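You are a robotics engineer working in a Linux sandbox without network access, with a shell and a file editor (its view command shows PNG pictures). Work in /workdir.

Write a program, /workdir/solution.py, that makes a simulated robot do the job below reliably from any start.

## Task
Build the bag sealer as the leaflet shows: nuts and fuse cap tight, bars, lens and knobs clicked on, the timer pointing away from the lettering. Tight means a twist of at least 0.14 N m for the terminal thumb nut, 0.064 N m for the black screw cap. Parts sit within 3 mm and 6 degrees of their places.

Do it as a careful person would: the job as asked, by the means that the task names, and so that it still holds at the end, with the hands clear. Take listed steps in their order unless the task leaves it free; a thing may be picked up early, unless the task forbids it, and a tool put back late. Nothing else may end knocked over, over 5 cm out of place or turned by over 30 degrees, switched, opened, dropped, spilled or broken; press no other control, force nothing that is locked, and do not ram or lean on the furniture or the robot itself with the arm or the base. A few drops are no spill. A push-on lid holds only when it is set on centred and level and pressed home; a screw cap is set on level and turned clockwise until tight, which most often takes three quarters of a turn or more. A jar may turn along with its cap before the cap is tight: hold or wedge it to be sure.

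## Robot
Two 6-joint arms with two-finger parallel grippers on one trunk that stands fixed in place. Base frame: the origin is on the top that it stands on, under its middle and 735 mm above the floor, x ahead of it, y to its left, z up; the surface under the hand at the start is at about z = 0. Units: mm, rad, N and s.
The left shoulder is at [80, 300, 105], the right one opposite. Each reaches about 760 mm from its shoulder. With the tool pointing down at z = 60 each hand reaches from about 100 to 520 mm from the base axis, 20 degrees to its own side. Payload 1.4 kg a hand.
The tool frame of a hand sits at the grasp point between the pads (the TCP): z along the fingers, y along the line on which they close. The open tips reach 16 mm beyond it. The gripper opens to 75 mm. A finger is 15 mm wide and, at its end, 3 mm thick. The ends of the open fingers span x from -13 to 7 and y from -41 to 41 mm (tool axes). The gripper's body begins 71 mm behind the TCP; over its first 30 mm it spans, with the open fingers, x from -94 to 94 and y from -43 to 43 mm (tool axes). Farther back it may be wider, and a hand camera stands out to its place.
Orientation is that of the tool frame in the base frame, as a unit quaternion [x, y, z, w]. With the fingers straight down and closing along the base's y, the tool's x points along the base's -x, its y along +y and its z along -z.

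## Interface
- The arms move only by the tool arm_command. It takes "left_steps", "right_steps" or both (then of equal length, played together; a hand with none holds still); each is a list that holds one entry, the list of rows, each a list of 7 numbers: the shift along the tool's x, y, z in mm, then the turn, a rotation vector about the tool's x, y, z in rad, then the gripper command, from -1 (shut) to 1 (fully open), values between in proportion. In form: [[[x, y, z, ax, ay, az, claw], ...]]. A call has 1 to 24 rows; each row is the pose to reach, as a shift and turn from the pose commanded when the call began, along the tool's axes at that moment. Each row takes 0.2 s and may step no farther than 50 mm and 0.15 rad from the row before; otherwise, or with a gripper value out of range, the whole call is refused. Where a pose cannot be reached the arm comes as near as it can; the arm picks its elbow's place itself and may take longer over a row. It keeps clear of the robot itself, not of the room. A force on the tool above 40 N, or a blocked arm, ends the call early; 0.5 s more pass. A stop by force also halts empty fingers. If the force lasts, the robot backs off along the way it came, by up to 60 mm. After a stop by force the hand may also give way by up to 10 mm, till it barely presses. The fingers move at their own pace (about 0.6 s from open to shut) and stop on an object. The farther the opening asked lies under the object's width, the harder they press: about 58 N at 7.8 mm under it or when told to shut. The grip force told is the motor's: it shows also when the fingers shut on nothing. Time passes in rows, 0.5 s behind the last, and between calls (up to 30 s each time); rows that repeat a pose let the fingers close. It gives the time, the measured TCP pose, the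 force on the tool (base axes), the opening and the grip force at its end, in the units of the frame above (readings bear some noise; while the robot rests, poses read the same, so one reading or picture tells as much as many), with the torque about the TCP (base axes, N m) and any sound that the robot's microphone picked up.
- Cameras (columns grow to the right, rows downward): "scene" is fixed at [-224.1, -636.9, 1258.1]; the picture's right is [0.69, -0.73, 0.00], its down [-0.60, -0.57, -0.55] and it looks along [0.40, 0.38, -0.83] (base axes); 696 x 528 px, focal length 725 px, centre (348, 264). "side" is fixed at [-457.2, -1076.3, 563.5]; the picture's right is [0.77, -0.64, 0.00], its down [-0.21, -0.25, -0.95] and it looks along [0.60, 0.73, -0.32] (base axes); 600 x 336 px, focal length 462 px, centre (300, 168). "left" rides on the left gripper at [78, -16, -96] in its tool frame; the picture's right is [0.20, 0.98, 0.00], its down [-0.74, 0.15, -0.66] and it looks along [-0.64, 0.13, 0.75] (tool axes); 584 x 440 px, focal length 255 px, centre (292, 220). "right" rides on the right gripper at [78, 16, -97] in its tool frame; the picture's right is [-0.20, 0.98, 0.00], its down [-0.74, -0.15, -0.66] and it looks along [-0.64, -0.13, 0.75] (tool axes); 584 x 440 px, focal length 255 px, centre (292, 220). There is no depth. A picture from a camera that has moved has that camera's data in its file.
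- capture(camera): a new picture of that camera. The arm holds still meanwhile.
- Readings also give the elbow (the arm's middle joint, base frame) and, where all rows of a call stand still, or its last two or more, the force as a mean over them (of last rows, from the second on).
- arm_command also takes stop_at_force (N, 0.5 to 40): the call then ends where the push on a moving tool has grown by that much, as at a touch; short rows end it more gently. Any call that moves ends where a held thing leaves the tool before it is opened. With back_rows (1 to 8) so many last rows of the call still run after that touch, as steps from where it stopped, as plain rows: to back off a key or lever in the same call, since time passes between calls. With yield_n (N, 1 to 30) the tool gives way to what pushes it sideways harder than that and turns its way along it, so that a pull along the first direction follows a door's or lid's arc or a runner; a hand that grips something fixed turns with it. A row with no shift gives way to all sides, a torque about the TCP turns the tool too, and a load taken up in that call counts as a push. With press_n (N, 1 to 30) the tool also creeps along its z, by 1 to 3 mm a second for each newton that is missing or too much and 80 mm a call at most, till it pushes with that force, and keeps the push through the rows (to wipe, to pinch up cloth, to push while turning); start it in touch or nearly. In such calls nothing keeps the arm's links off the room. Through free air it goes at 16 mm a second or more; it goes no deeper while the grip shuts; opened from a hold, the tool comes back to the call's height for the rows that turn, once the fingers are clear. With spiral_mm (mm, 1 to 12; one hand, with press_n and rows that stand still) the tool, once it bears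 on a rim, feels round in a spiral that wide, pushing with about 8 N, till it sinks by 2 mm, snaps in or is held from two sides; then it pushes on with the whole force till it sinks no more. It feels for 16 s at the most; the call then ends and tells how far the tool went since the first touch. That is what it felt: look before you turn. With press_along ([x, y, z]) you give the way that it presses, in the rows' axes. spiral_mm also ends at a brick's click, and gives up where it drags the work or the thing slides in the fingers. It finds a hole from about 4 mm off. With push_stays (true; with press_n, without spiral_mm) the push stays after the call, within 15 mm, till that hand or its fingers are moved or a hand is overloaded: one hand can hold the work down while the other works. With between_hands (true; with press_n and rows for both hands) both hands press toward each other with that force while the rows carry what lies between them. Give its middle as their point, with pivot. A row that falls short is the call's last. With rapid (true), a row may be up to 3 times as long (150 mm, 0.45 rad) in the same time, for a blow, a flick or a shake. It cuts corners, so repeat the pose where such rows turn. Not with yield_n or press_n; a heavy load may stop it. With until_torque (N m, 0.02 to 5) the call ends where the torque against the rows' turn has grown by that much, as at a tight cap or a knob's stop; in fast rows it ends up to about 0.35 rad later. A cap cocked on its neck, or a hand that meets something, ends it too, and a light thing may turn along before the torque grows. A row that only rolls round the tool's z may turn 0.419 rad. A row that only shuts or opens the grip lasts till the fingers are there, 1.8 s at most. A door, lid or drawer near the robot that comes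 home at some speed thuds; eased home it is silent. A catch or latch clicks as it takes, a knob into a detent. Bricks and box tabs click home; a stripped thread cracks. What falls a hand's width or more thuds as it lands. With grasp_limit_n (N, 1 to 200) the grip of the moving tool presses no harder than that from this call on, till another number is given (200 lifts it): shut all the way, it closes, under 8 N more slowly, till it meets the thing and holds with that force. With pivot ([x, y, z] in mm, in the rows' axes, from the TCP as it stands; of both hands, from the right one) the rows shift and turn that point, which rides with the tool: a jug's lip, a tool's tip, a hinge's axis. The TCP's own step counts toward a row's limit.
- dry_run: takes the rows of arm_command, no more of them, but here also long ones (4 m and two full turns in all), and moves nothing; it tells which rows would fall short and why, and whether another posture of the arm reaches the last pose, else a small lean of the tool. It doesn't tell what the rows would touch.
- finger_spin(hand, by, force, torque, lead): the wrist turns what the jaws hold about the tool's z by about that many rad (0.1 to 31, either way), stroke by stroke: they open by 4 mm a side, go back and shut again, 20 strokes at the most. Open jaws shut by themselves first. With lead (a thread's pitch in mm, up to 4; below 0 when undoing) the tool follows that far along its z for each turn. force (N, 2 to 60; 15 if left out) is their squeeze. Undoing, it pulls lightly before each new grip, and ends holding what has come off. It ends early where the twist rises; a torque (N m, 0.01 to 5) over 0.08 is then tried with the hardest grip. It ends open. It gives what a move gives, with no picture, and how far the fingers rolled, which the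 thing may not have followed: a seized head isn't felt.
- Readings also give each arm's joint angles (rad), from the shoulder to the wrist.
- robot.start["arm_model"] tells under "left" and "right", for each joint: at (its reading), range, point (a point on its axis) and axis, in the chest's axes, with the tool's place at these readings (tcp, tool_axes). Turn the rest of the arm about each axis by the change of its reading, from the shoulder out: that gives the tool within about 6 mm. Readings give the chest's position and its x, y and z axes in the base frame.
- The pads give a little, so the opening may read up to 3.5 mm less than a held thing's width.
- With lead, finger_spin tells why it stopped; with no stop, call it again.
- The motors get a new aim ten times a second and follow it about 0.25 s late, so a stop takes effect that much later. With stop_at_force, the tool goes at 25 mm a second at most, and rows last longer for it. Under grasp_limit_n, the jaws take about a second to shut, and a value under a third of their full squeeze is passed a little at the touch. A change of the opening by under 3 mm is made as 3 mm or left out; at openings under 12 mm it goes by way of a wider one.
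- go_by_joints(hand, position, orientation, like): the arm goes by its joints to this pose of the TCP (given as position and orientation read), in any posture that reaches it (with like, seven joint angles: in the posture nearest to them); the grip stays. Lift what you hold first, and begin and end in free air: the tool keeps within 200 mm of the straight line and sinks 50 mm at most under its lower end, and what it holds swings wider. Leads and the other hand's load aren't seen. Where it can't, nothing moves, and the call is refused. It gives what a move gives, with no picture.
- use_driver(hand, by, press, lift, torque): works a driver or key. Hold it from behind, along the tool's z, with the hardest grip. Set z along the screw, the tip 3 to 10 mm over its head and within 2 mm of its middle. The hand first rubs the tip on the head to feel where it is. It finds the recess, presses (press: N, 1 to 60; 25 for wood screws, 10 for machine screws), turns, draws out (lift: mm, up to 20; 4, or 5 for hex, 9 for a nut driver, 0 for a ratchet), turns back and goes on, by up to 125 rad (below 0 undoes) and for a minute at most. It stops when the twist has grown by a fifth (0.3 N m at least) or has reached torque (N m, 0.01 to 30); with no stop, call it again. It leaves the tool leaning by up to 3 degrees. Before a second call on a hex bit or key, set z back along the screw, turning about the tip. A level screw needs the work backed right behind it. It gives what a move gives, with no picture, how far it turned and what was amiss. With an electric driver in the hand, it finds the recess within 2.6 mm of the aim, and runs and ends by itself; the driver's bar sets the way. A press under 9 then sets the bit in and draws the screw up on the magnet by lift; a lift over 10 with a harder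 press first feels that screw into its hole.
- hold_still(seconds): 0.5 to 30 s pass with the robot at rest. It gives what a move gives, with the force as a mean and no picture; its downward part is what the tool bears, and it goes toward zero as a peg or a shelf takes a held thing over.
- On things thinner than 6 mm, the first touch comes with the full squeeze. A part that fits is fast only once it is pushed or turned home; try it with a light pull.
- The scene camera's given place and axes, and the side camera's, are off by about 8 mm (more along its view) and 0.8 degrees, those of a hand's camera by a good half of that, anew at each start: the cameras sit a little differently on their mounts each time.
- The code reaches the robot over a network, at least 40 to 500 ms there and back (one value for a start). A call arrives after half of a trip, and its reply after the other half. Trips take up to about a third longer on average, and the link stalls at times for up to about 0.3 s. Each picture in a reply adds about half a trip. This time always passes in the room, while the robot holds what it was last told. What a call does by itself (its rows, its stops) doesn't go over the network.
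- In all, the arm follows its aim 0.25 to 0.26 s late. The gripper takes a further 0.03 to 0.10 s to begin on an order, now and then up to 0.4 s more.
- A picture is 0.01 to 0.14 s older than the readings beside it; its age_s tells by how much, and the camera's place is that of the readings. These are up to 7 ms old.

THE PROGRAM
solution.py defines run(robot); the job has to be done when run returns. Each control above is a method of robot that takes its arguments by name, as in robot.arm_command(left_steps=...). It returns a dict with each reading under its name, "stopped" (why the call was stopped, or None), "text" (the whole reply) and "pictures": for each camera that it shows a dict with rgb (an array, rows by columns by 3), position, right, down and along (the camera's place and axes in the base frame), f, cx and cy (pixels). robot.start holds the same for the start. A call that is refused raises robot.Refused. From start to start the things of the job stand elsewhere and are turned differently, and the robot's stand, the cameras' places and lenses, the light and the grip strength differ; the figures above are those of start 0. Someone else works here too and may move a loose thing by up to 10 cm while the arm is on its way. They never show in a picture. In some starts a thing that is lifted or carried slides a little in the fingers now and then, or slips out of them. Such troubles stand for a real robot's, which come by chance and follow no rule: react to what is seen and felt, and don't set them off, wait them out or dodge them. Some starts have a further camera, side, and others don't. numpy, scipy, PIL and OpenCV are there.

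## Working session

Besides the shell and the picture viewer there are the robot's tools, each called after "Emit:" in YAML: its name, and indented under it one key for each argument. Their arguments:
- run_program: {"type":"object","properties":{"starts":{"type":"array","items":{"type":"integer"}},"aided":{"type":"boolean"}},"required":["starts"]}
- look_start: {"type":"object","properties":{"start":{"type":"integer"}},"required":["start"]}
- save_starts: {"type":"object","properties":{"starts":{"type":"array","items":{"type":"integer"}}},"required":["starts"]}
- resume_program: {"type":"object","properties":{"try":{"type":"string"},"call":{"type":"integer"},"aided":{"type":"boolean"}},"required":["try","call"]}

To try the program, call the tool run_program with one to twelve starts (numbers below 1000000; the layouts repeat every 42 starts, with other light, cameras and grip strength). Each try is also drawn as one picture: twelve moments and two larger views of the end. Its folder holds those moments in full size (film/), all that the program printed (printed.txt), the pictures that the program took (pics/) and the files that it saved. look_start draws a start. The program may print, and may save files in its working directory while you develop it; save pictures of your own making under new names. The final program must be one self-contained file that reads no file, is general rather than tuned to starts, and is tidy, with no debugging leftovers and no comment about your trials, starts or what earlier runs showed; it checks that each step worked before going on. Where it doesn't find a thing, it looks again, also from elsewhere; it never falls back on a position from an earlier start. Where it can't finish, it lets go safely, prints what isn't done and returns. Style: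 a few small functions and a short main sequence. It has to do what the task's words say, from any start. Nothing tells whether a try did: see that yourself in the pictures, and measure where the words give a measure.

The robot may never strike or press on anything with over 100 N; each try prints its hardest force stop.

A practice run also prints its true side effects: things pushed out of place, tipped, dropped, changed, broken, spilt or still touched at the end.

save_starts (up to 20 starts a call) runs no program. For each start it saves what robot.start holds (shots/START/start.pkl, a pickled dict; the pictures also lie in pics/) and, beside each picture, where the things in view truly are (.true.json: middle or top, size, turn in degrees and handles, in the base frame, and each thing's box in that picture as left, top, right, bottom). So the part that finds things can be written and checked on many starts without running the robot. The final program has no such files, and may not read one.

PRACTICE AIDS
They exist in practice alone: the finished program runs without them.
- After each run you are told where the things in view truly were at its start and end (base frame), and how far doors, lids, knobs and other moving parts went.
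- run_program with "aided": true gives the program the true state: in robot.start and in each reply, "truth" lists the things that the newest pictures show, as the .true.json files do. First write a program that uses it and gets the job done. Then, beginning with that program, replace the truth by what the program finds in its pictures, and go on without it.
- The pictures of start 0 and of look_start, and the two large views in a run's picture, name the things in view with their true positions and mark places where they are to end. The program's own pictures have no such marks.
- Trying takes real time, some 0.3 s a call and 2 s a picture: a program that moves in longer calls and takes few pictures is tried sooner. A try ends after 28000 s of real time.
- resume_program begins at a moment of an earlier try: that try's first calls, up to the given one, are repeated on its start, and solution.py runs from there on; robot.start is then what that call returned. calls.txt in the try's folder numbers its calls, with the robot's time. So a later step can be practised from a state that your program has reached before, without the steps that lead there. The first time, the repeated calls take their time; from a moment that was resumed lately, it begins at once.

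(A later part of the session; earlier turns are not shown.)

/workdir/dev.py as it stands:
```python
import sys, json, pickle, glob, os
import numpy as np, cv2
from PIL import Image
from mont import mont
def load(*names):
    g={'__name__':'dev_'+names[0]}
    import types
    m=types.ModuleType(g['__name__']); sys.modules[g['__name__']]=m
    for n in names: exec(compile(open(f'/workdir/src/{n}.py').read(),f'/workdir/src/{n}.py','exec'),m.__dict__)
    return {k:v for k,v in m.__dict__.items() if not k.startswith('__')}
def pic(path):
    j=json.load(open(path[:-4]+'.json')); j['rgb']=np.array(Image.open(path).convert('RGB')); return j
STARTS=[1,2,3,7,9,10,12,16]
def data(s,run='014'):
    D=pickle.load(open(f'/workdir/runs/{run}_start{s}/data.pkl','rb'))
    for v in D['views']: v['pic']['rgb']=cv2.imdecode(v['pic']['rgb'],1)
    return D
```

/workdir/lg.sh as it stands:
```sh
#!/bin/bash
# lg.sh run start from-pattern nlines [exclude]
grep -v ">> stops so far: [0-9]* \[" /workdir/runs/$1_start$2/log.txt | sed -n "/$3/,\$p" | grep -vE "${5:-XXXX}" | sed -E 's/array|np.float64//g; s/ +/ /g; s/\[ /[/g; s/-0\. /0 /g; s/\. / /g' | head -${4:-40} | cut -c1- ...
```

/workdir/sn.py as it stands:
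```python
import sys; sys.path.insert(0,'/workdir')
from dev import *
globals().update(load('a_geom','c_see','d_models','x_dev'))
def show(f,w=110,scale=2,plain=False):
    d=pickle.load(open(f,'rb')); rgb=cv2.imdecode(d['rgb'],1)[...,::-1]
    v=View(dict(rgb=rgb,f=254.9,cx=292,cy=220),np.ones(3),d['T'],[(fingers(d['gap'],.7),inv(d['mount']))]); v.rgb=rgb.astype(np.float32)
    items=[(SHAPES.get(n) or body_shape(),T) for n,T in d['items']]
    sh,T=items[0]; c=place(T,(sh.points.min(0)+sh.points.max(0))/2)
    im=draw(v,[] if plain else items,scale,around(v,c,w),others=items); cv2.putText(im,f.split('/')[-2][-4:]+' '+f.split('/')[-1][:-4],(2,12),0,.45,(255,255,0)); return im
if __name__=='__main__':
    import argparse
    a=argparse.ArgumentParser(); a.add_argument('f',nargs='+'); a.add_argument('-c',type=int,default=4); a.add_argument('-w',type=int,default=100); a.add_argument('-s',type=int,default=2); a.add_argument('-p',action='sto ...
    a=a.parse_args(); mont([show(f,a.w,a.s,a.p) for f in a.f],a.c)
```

View /workdir/tmp/m.png

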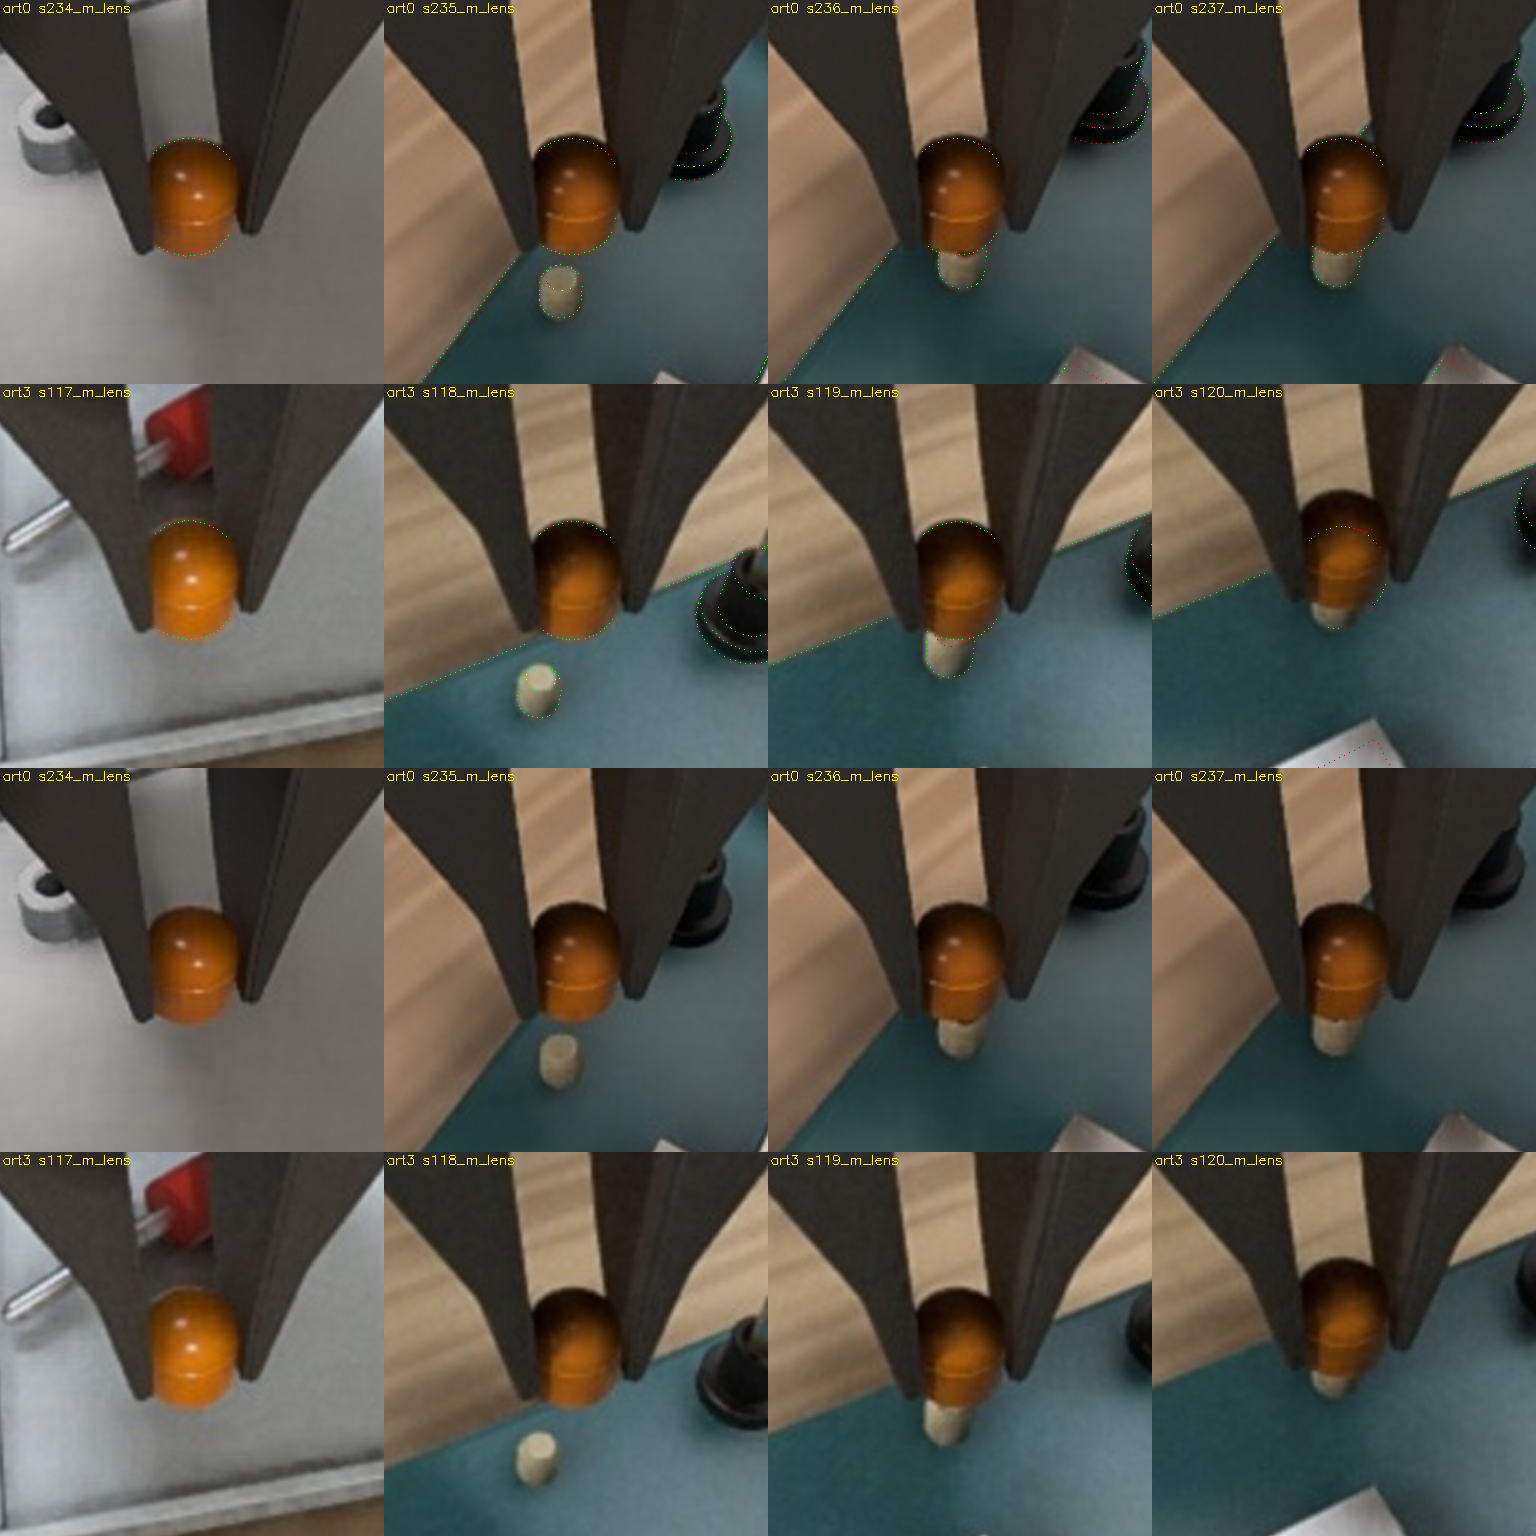

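```bash
cd /workdir && python3 sn.py $(for s in 2 3; do ls runs/023_start$s/s*_p_timer.pkl | tail -3; ls runs/023_start$s/s*_m_timer.pkl | sed -n '1,2p';  ls runs/023_start$s/s*_r_timer.pkl|head -1; done) -w 84 -s 3 -c 6; for s in 2 3; do ./lg.sh 023 $s "== timer" 45 "settled|locate|state|lined|slid|lowered" | cut -c1-200; done
```

```text
== timer t 2030.8 cpu 184
plan timer right take 0.7 on 1.0 direct 1.7 spots 0 contact [0 0 11] tilt -15.0 inset 11
 see h40 [60.] [-1.8 1.1 -2.5 -0.3 -0.8 6.9] miss [6 -1.8 39.3 -2.3 0.2 -6.6]
 see h14 [53.3 45.8] [3.1 0.3 1.4 0.2 1.1 15.6] miss [7.1 0.3 8.8 -1.6 -1.9 -8.9]
 bore timer [0 -14.7]
 see h0 [54.1 46.4 43.4] [1.1 0.6 0.3 0.4 2.3 16 ] miss [-1.1 -1.5 1.9 0.6 -1.8 -1.2]
 gap 26.8 width 28 50.8
 measure 0.38 0.53 [-2 0 1.2 0.5 -0.3 -0.3] [-4.1 -0.3 2.7 -0.9 4.6 0.6]
 measure 0.62 0.62 [-0.2 -0.2 0.2 -0.1 -0.3 0.2] 
 measure 0.59 0.59 [-0.3 -0.1 0.3 -0.2 -0.4 0.2] 
 miss [-1.7 0.6 1.8] tilt 0.4 t 2073.8
 measure 0.58 0.58 [-0.2 -0.1 0.3 -0.2 -0.4 0.2] 
 miss [-1.1 0.8 1.3] tilt 0.1 t 2091.0
 measure 0.57 0.57 [-0.1 -0.1 0.2 0 -0.5 0.2] 
 miss [1 0.3 1.2] tilt 0.3 t 2108.3
 measure 0.58 0.58 [-0.2 -0.1 0.3 -0.2 -0.3 0.2] 
 miss [0.3 -0.3 1.7] tilt 0.3 t 2113.6
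 measure 0.57 0.56 [-0.2 -0.1 0.3 -0.2 -0.4 0.2] 
 looked [-1.8 0.6 4 ] tilt 0.4 yaw -0.2 F [-0.1 0 -0.8] gap 26.8
 TRUE timer (([0 , 1.6, 6.2]), 2, (-10.0))
 push 10 [-1.5 0.9 -1.3] tilt 0.4 yaw 0.1 F [-0.8 0.1 8.5] gap 26.8
 push 14 [-1.8 0 -2.1] tilt 0.6 yaw 0.2 F [-2 -0.3 12 ] gap 26.8
 push 18 [-1.3 -0.3 -2.8] tilt 0.7 yaw 0.2 F [0.1 -0.3 15.1] gap 26.8
 >> heard: snap ['heard']
 push 22 [-0.5 -0.7 -5 ] tilt 1.0 yaw 0.3 F [-1.2 0.7 19.9] gap 26.8
 relaxed [-3.2 -1.2 -2 ] tilt 0.3 yaw 0.2 F [1.2 -0.7 0.6] gap 26.5
 inspect 0.63 0.61 [-0.3 -0.1 -0.6 -0.8 -2 -1.1] [-0.5 -0.1 -0.6 0.2 4.1 0.6]
 TRUE timer (([-1 , 1.5, 0.2]), 0, (-11.0))
== lens t 2130.4 cpu 186
plan lens right take 0.5 on 0.8 direct 1.3 spots 0 contact [0 0 7.5] tilt 0.0 inset 11
 see h40 [71.4] [-1.1 1.2 0.4 -0.1 0 0 ] miss [4.6 1.8 39.9 -0.2 0.4 -0.1]
 see h14 [71.9 74.7] [-2.3 1.9 2.1 -0.1 0 0 ] miss [1.6 0.4 12.3 -0.3 -0.1 0 ]
 bore lens [0 -29.9]
 see h0 [72.1 74.7 75.2] [-2.8 2.3 2.2 0 0.1 0 ] miss [0.5 -0.5 -0.5 0.2 -0.5 0.4]
 gap 14.8 width 15.5 36.4
 measure 0.54 0.48 [0 0.2 0 0 0.9 0 ] 
 measure 0.35 0.36 [0 0 0.2 -0.1 -0.1 0 ] 
 measure 0.29 0.52 [0 0.1 0.5 -0.2 -0.2 0 ] [-2.4 0.1 12.4 0 -20.2 0 ]
 miss [-6.9 -0.3 11.3] tilt 20.3 t 2161.0
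 measure 0.39 0.37 [0.3 0.1 1.4 0 -1.1 0 ] 
 miss [-0.5 0.5 1.5] tilt 1.6 t 2166.7
 measure 0.37 0.31 [-0.3 0.1 0.9 0 -1.7 0 ] 
 miss [-0.6 -1 0.9] tilt 2.0 t 2183.8
 measure 0.36 0.35 [-0.6 0 0.1 -0.1 -1 0 ] 
 miss [-0.1 0.1 -1.4] tilt 1.0 t 2200.9
== timer t 1658.5 cpu 149
plan timer left take 3.1 on 3.3 direct 6.4 spots 0 contact [0 0 11] tilt -15.0 inset 13
 see h40 [54.8] [3.9 -1.8 1.1 0 0.9 7.5] miss [19.8 4 34 -4.7 2.7 -6.3]
 see h14 [54.9 41.3] [3.8 -1.7 0.3 0 1.4 7.9] miss [5.4 0.7 15.5 -0.9 -0.7 -0.4]
 bore timer [0 -11.4]
 see h0 [54.4 41.9 31.2] [2.5 -1.6 1.3 -0.2 1.4 6.6] miss [-0.9 0.6 1.3 0.2 -0.2 1.3]
 gap 26.5 width 28 57.2
 measure 0.34 0.40 [-0.9 -0.2 1.2 0 1.1 0.1] [-2.8 0.2 4.8 0.1 3.8 -0.1]
 measure 0.60 0.61 [-2.1 0.1 4 0.2 3.9 0 ] 
 measure 0.61 0.62 [-2.2 0.1 4 0.2 3.6 0 ] 
 miss [0.5 -1.9 -2 ] tilt 0.9 t 1695.8
 measure 0.60 0.60 [-2.2 0.1 4.1 0.2 3.5 0 ] 
 miss [0 -0.8 0.9] tilt 0.3 t 1702.5
 measure 0.60 0.60 [-2.2 0.1 4 0.4 3.5 0 ] 
 miss [-0.3 0 0.8] tilt 0.2 t 1715.5
 measure 0.62 0.60 [-2.1 0.1 4 0.1 3.9 0.2] 
 looked [-0.5 -0.5 4 ] tilt 0.5 yaw -0.1 F [0.3 1.3 0.2] gap 26.2
 TRUE timer (([1.1, 0.2, 5.2]), 2, (-10.0))
 push 10 [-0.5 -1.1 -0.3] tilt 0.9 yaw -0.0 F [-0.1 0.1 6.5] gap 26.2
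 push 14 [-0.5 -0.6 -1.1] tilt 0.9 yaw -0.1 F [0 -0.6 12 ] gap 26.2
 >> heard: snap ['heard']
 push 18 [-0.9 -0.5 -2.2] tilt 0.9 yaw -0.1 F [-0.1 -0.3 15.5] gap 26.2
 relaxed [-1.2 -0.9 -1.7] tilt 1.0 yaw -0.2 F [-0.1 -0.5 0.7] gap 26.2
 inspect 0.57 0.61 [-0.3 -0.1 -0.9 -0.2 -1.3 -0.9] [-2.7 -0.5 -2.3 -1.1 5.8 1.4]
 TRUE timer (([0.1, 0.1, 0.2]), 0, (-10.0))
== lens t 1729.7 cpu 152
plan lens right take 0.4 on 2.6 direct 3.1 spots 0 contact [0 0 7.5] tilt 0.0 inset 11
 see h40 [75.9] [-0.7 2.7 0.5 0 0.1 0 ] miss [1.8 0.3 39.3 0.2 0.3 -0.2]
 see h14 [76.1 76.5] [-1 2.5 0.4 -0.1 0.2 0 ] miss [1 -0.3 15.4 0.2 0.2 -0.2]
 bore lens [0 -33.1]
 see h0 [75.9 76.3 77.5] [-1.5 2.6 1.1 -0.2 0.2 0 ] miss [0.5 -0.3 0.4 0.1 0 0 ]
 gap 15.0 width 15.5 34.3
 measure 0.74 0.74 [0 -0.1 -0.5 0 0.2 0 ] 
 measure 0.36 0.32 [-0.1 0 -0.1 0 0.2 0 ] 
 measure 0.36 0.41 [-0.1 0 -0.1 0.1 0.1 0 ] [1.7 0.1 9.3 0 -1.1 0 ]
 miss [-0.4 0.3 -4.1] tilt 0.5 t 1758.6
 measure 0.35 0.54 [0 0 -0.1 0.1 0.1 0 ] [0.3 0 7.8 0 -20.1 0 ]
 miss [-1.7 -0.1 8.7] tilt 20.0 t 1766.8
 measure 0.38 0.71 [-1.2 0 -0.8 -0.2 -0.3 0 ] [0.8 0 -10.2 -0.1 16.3 0 ]
 miss [-1.3 -0.3 -8.3] tilt 15.4 t 1781.8
 measure 0.30 0.39 [0 0 0 0 0 -0.] [-1.3 0 10.8 0.1 -28.4 0 ]
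 miss [-3.5 0.1 11.4] tilt 27.9 t 1787.2
 measure 0.48 0.43 [-1.6 -0.1 -0.9 -0.1 -0.3 0 ] 
 miss [-2 1 1.1] tilt 0.8 t 1800.8
 measure 0.43 0.47 [-1.6 -0.1 -0.9 -0.1 0.2 0 ] [-1 -0.1 -2.3 -0.1 -2.6 0 ]
```

View /workdir/tmp/m.png

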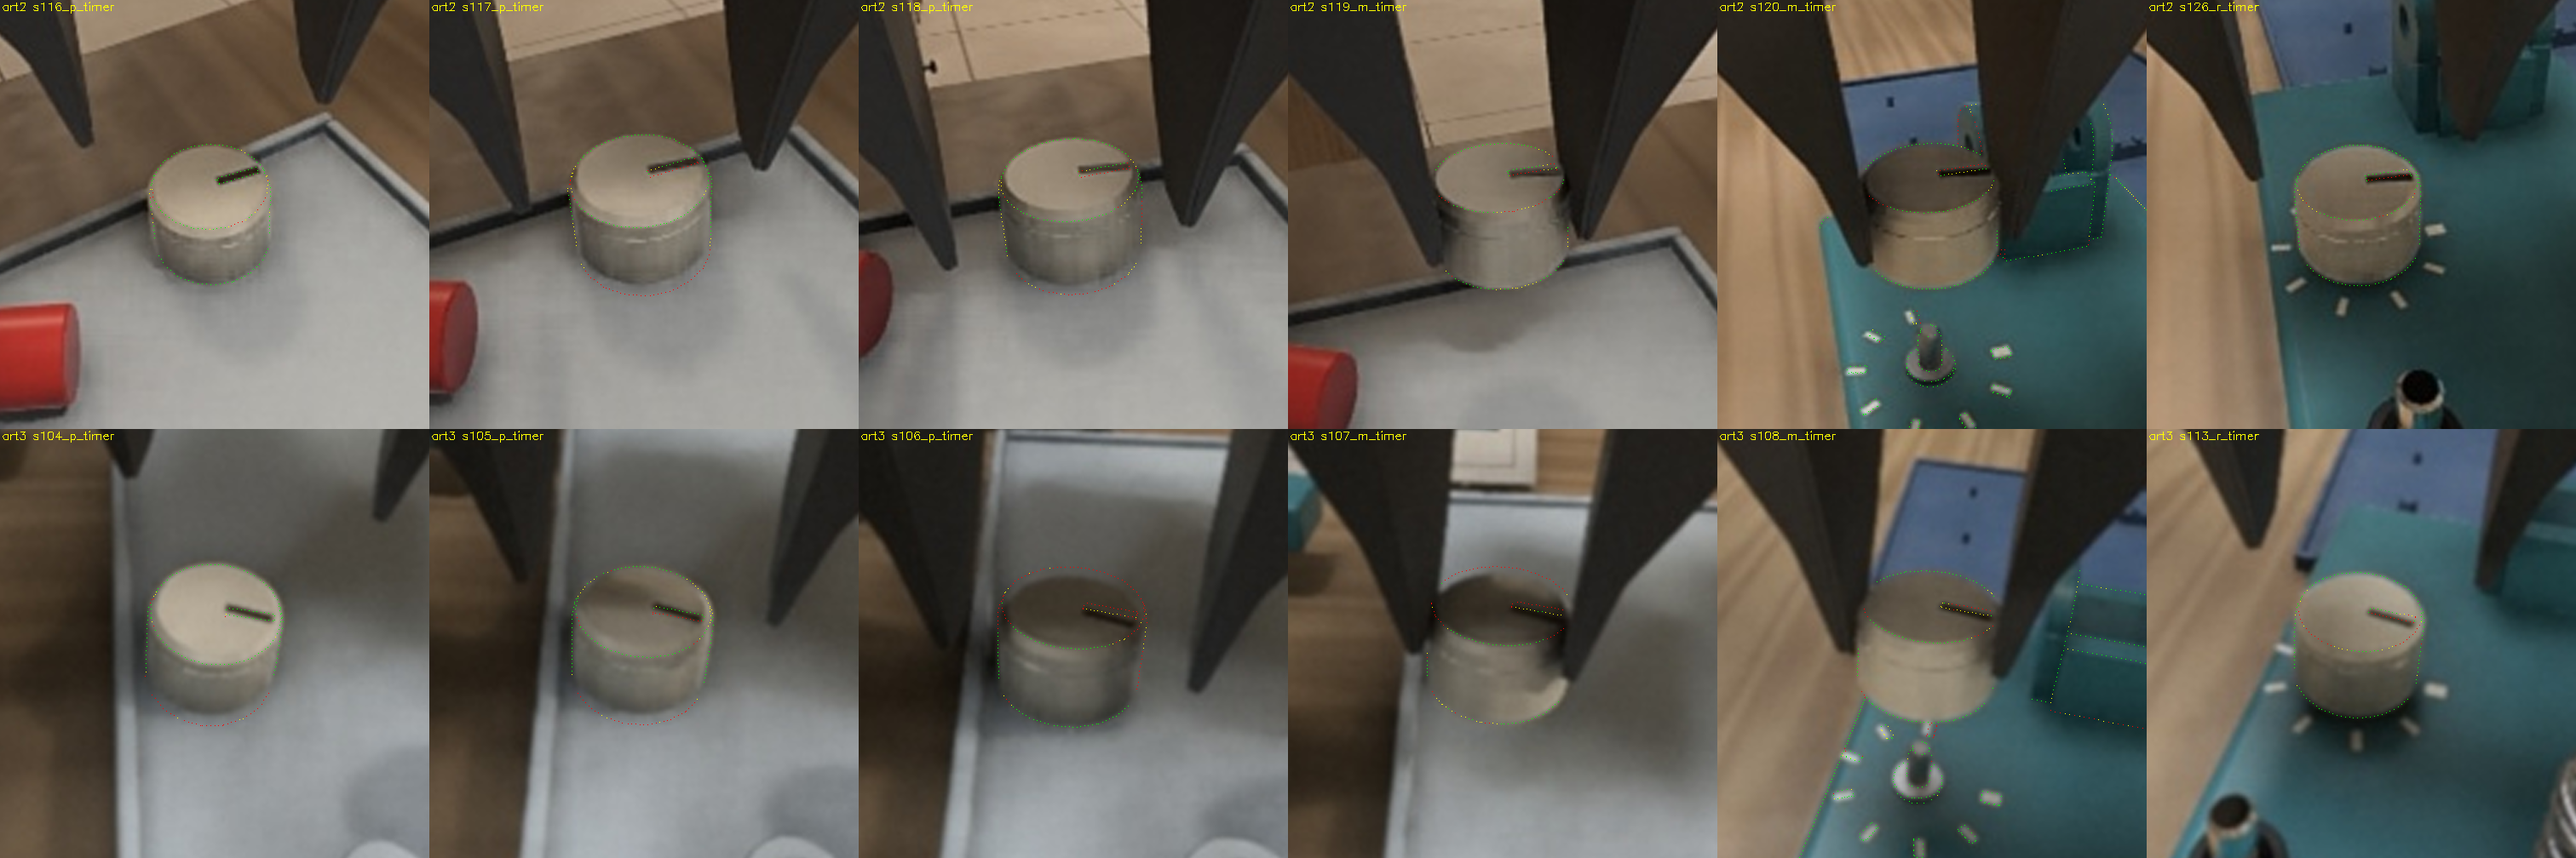

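```bash
cd /workdir && ./lg.sh 023 1 "== pin" 130 "locate|measure|see h" | cut -c1-150 | head -90
```

```text
== pin t 2086.7 cpu 165
plan pin right take 0.5 on 6.3 direct 6.8 spots 0 contact [0 0 11] tilt -97.5 inset 11
 settled 2 0.7 [0.7] extra 
 settled 1 1.1 [-1.9] extra 
 gap 16.8 width 17.4 50.2
 miss [-2.2 -3 -2.6] tilt 0.8 t 2126.6
 settled 9 0.4 [2.5] extra [[1, 2, 1, 1, 1, 0], [0, 0, 0, 0, 1, 0], [-6, -8, -7, -7, -9, -14], [-1, 0, 0, -17, 2, -19]]
 miss [-0.4 -0.4 1 ] tilt 0.5 t 2142.8
 settled 7 0.3 [-0.6] extra 
 miss [-0.6 -0.1 -1.6] tilt 0.5 t 2154.2
 settled 1 0.2 [-1.2] extra 
 miss [-0.2 0.2 -0.5] tilt 0.1 t 2156.1
 lined [0.1 0.1 51.6] tilt 0.5 F [0.2 1.2 0.7] gap 16.8
 slid [1.6 1.9 46.6] tilt 0.3 F [0.4 1.5 0 ] gap 16.8
 slid [1.9 1.9 44.5] tilt 0.8 F [1.2 -2.2 0.5] gap 16.8
 slid [1.7 1.9 44.7] tilt 0.7 F [0 -2.8 1.7] gap 16.8
 wiggled [2.1 2.4 43.2] tilt 0.5 F [-1.2 3.3 3.4] gap 16.8
 slid [1.5 2 44.6] tilt 0.8 F [0.6 -3.2 0.8] gap 16.8
 wiggled [1.7 1.9 43.3] tilt 0.7 F [-1.4 3.8 2.7] gap 16.8
 slid [1.6 1.8 44.8] tilt 1.0 F [1.6 -3 1.3] gap 16.8
 looked [1.6 1.7 45.2] tilt 1.1 F [1.6 -3 1.3] gap 16.8
 TRUE pin (([-0.5, -45.7, -4 ]), 33, (1.0))
 miss [-1.9 -2.3 0.3] tilt 0.5 t 2174.5
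 settled 8 0.1 [1.8] extra [[0, 0, 2, -1, -1, 0], [1, 0, 0, -2, -1, 0], [-6, -8, -15, -7, -14, -15], [-1, 0, -4, -23, -7, -19]]
 miss [0.4 -0.9 1.3] tilt 1.0 t 2187.4
 settled 2 0.2 [1.] extra 
 miss [-0.5 -0.2 0.5] tilt 0.5 t 2190.8
 lined [0.8 0 50.6] tilt 0.6 F [0.8 -1.3 0.8] gap 16.8
 slid [2.6 2 46.1] tilt 0.3 F [0.6 1.6 -0.3] gap 16.8
 slid [2.6 2.1 44.8] tilt 0.9 F [0.8 -4.9 0.9] gap 16.8
 wiggled [2.6 2.2 43.4] tilt 0.7 F [-1 3.8 2.8] gap 16.8
 slid [2.4 2 44.8] tilt 0.9 F [0.7 4 1.1] gap 16.8
 wiggled [2.5 2.3 43.3] tilt 0.6 F [-0.1 3 3.3] gap 16.8
 slid [2.5 2.2 44.9] tilt 0.8 F [-0.3 1.2 1.4] gap 16.8
 looked [2.2 1.1 45.3] tilt 1.4 F [-0.3 1.2 1.4] gap 16.8
 TRUE pin (([-1.4, -46.1, -4 ]), 33, (1.0))
 miss [0 -0.3 -0.3] tilt 0.5 t 2207.6
 lined [0.3 0.2 51.4] tilt 0.5 F [0 2.2 -0.3] gap 16.8
 slid [1.9 0.9 46.6] tilt 0.5 F [0.9 0.5 -0.7] gap 16.8
 slid [3.2 1.8 45.4] tilt 0.5 F [1.2 -8.5 1.6] gap 16.8
 wiggled [3.7 2.5 43.7] tilt 0.4 F [0.8 -1.4 3.8] gap 16.8
 slid [3.8 2.7 45.1] tilt 0.7 F [0.7 -2.1 0.8] gap 16.8
 wiggled [3.8 2.6 43.6] tilt 0.6 F [-1.5 4.3 3.3] gap 16.8
 slid [3.6 2.4 44.7] tilt 0.7 F [0.6 -4.1 1.7] gap 16.8
 looked [5 2.1 45.7] tilt 1.1 F [0.6 -4.1 1.7] gap 16.8
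 TRUE pin (([-1.4, -46.1, -6 ]), 33, (1.0))
 miss [-3.9 -4.4 1 ] tilt 0.8 t 2224.7
 settled 9 5.1 [-0.] extra [[0, 5, -4, 0, -2, 0], [0, -4, -1, 0, 3, 0], [-6, -16, -19, -10, -12, -9], [-4, -4, -10, -22, -10, -19]]
 miss [-4.1 -4.2 0.9] tilt 1.0 t 2241.4
 settled 3 0.1 [1.3] extra 
 miss [0.7 0 1.4] tilt 0.9 t 2246.5
 settled 1 0.3 [0.3] extra 
 miss [0.1 -0.1 0.1] tilt 0.5 t 2248.4
 lined [0 0 51.] tilt 0.2 F [-0.2 2 0.5] gap 16.8
 slid [-1.4 0 47 ] tilt 0.2 F [-0.5 3.2 -0.2] gap 16.8
 slid [-1.6 -0.7 42.2] tilt 0.3 F [0.5 -2.8 0.9] gap 16.8
 slid [-1 0.1 42.4] tilt 0.1 F [-1 -4.7 2.2] gap 16.8
 wiggled [-1.9 0.1 25.3] tilt 2.8 F [-0.2 3.8 -0.1] gap 16.8
 slid [-2.2 0.4 20.2] tilt 0.4 F [-0.5 0.5 0.7] gap 16.8
 slid [-1.6 0.5 20 ] tilt 0.4 F [-1 -0.5 0.9] gap 16.8
 wiggled [-1.7 0.5 6.4] tilt 1.6 F [-0.6 5 1.5] gap 16.8
 slid [-1.4 0.6 1.2] tilt 0.7 F [0.3 -3.9 0.3] gap 16.8
 slid [-1.1 0.5 1 ] tilt 0.5 F [-3 -0.5 0.9] gap 16.8
 looked [2.1 0 -2.1] tilt 17.3 F [-3 -0.5 0.9] gap 16.8
 TRUE pin (([0.2, -2.3, 0 ]), 32, (0.0))
 inspect 0.53 0.55 [-1 0.4 0.3 -0.4 -0.7 0.1] [-3.4 0.3 0 -0.3 9.1 0.8]
 TRUE pin (([0.2, -2.3, 0 ]), 31, (1.0))
== knob t 2271.6 cpu 171
plan knob right take 1.1 on 1.1 direct 2.2 spots 0 contact [0 0 26] tilt -30.0 inset 7
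 settled 1 0.8 [-1.2] extra 
 settled 1 0.8 [-2.1] extra 
 gap 37.4 width 39 50.0
 base [0 0.6 0.1 0.1 0.4 0 ]
 base [0.3 0.9 0.2 0.4 0.4 -0.1]
 miss [1.9 -1.2 -2.7] tilt 2.0 t 2304.2
 settled 4 0.3 [0.1] extra 
 base [0.7 1 0.4 0.4 0.3 -0.2]
 miss [-1.1 0.1 1 ] tilt 0.3 t 2310.8
 settled 1 0.3 [1.6] extra 
 base [1 0.9 0.5 0.7 0.2 -0.2]
 miss [-0.3 0.1 1.9] tilt 0.4 t 2312.8
 lined [-1.4 0 14.7] tilt 1.1 F [-0.9 -0.4 -1 ] gap 37.4
 lowered [0.2 -0.1 9.3] tilt 0.5 F [-1.5 -1.4 -1.3] gap 37.4
 slid [-3.1 0.7 1 ] tilt 0.8 F [0 -0.6 -0.3] gap 37.4
 base [1.1 0.9 0.5 0.7 0.4 0 ]
 looked [-1.2 0.2 1.5] tilt 0.8 F [0 -0.6 -0.3] gap 37.4
 TRUE knob (([-2.5, -0.9, 4.6]), 10, (121.0))
 swing 0.0 [0 0.4 0.2] [0.6, 0.0, -2.0]
 swing 1.5 [-0.6 1 3.8] [-0.6, 0.6, 1.4]
 swing 3.0 [-1 1.7 10 ] [0.7, 1.5, 6.1]
```

```bash
cd /workdir && for s in 0 2 3; do echo "### $s"; grep -nE "NOT FOUND|TROUBLE" runs/023_start$s/log.txt | cut -c1-170 | head -14; done; sed -n 1,75p runs/023_start0/log.txt | grep -E "nut|bar" | cut -c1-140
```

```text
### 0
62:RES nut NOT FOUND [[236.0, 310.0, 7.0], [470.0, 391.0, 13.0]]
65:RES bar NOT FOUND [[405.0, -320.0, 21.0], [453.0, -320.0, 21.0]]
270:TROUBLE the insulator does not go in
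321:RES nut NOT FOUND [[236.0, 310.0, 7.0], [470.0, 391.0, 13.0]]
494:TROUBLE the insulator does not go in
1050:TROUBLE the bar does not go in
1185:TROUBLE the left arm has no free way
1220:TROUBLE the left arm has no free way
1255:TROUBLE the left arm has no free way
1290:TROUBLE the left arm has no free way
1325:TROUBLE the left arm has no free way
1531:TROUBLE the right arm was stopped: out of reach
1554:TROUBLE the right arm was stopped: out of reach
1577:TROUBLE the right arm was stopped: out of reach
### 2
54:RES bar NOT FOUND [[405.0, -320.0, 21.0], [358.0, -323.0, 13.0]]
233:TROUBLE the left arm was stopped: stopped in row 9 (left hand): the held thing left the tool; the commanded pose is now the measured one
274:RES bar NOT FOUND [[405.0, -320.0, 21.0], [358.0, -323.0, 13.0]]
522:RES bar NOT FOUND [[405.0, -320.0, 21.0], [358.0, -323.0, 13.0], [404.0, -320.0, 46.0], [298.0, -97.0, 79.0]]
531:TROUBLE the bar is not to be seen
585:TROUBLE the bar is not where it was
832:TROUBLE the lens is not where it was let go
858:TROUBLE no hand can get the lens to its place
883:TROUBLE no hand can get the lens to its place
908:TROUBLE no hand can get the lens to its place
933:TROUBLE no hand can get the lens to its place
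958:TROUBLE no hand can get the lens to its place
### 3
314:TROUBLE the right arm was stopped: out of reach
469:TROUBLE the bar is not where it was
563:TROUBLE the left arm has no free way
742:TROUBLE the lens is not where it was let go
782:TROUBLE the fingers did not shut on the lens alone
808:TROUBLE no hand can get the lens to its place
833:TROUBLE no hand can get the lens to its place
858:TROUBLE no hand can get the lens to its place
883:TROUBLE no hand can get the lens to its place
    bar 0.58 78 0.29 [ 385.5 -482.7   10.9] 107
    bar 0.58 74 0.19 [ 442.4 -421.6   28.7] 87
    bar 0.46 12 0.58 [ 465.6 -319.7   21.9] 0
    bar 0.40 2 0.43 [526.1 -18.7  23.7] 76
    bar 0.38 2 0.40 [532.3  -3.   16.2] 76
    bar 0.38 2 0.44 [532.9 -35.5  15.3] 75
    bar 0.58 74 0.19 [ 442.4 -421.6   28.7] 87
    bar 0.58 78 0.29 [ 385.5 -482.7   10.9] 107
    bar 0.40 2 0.43 [526.1 -18.7  23.7] 76
    bar 0.38 2 0.40 [532.3  -3.   16.2] 76
    bar 0.38 2 0.44 [532.9 -35.5  15.3] 75
    bar 0.38 2 0.39 [535.6  87.   14.2] 77
    nut 0.94 26 0.67 [477.  395.5  13.4] 1
    nut 0.63 23 0.30 [166.1 639.5  11.7] 117
    nut 0.43 26 0.34 [234.8 618.3  13.1] 44
    nut 0.36 22 0.34 [217.4 622.6  12. ] 13
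    nut 0.34 21 0.33 [184.7 634.7  10. ] 13
    nut 0.27 24 0.22 [275.3 638.   12.3] 34
    nut 0.18 21 0.32 [249.8 630.9  10.5] 39
      down nut True 0.6 0.3  0.66 0.67
      down bar True 0.1 0.9  0.58 0.58
RES nut [477.2 395.5  13.1] [7.2 4.5 0.1] tilt 0/0 True
RES nut NOT FOUND [[236.0, 310.0, 7.0], [470.0, 391.0, 13.0]]
RES bar [ 465.6 -319.7   21. ] [12.6  0.3  0. ] tilt 0/0 True
RES bar NOT FOUND [[405.0, -320.0, 21.0], [453.0, -320.0, 21.0]]
```

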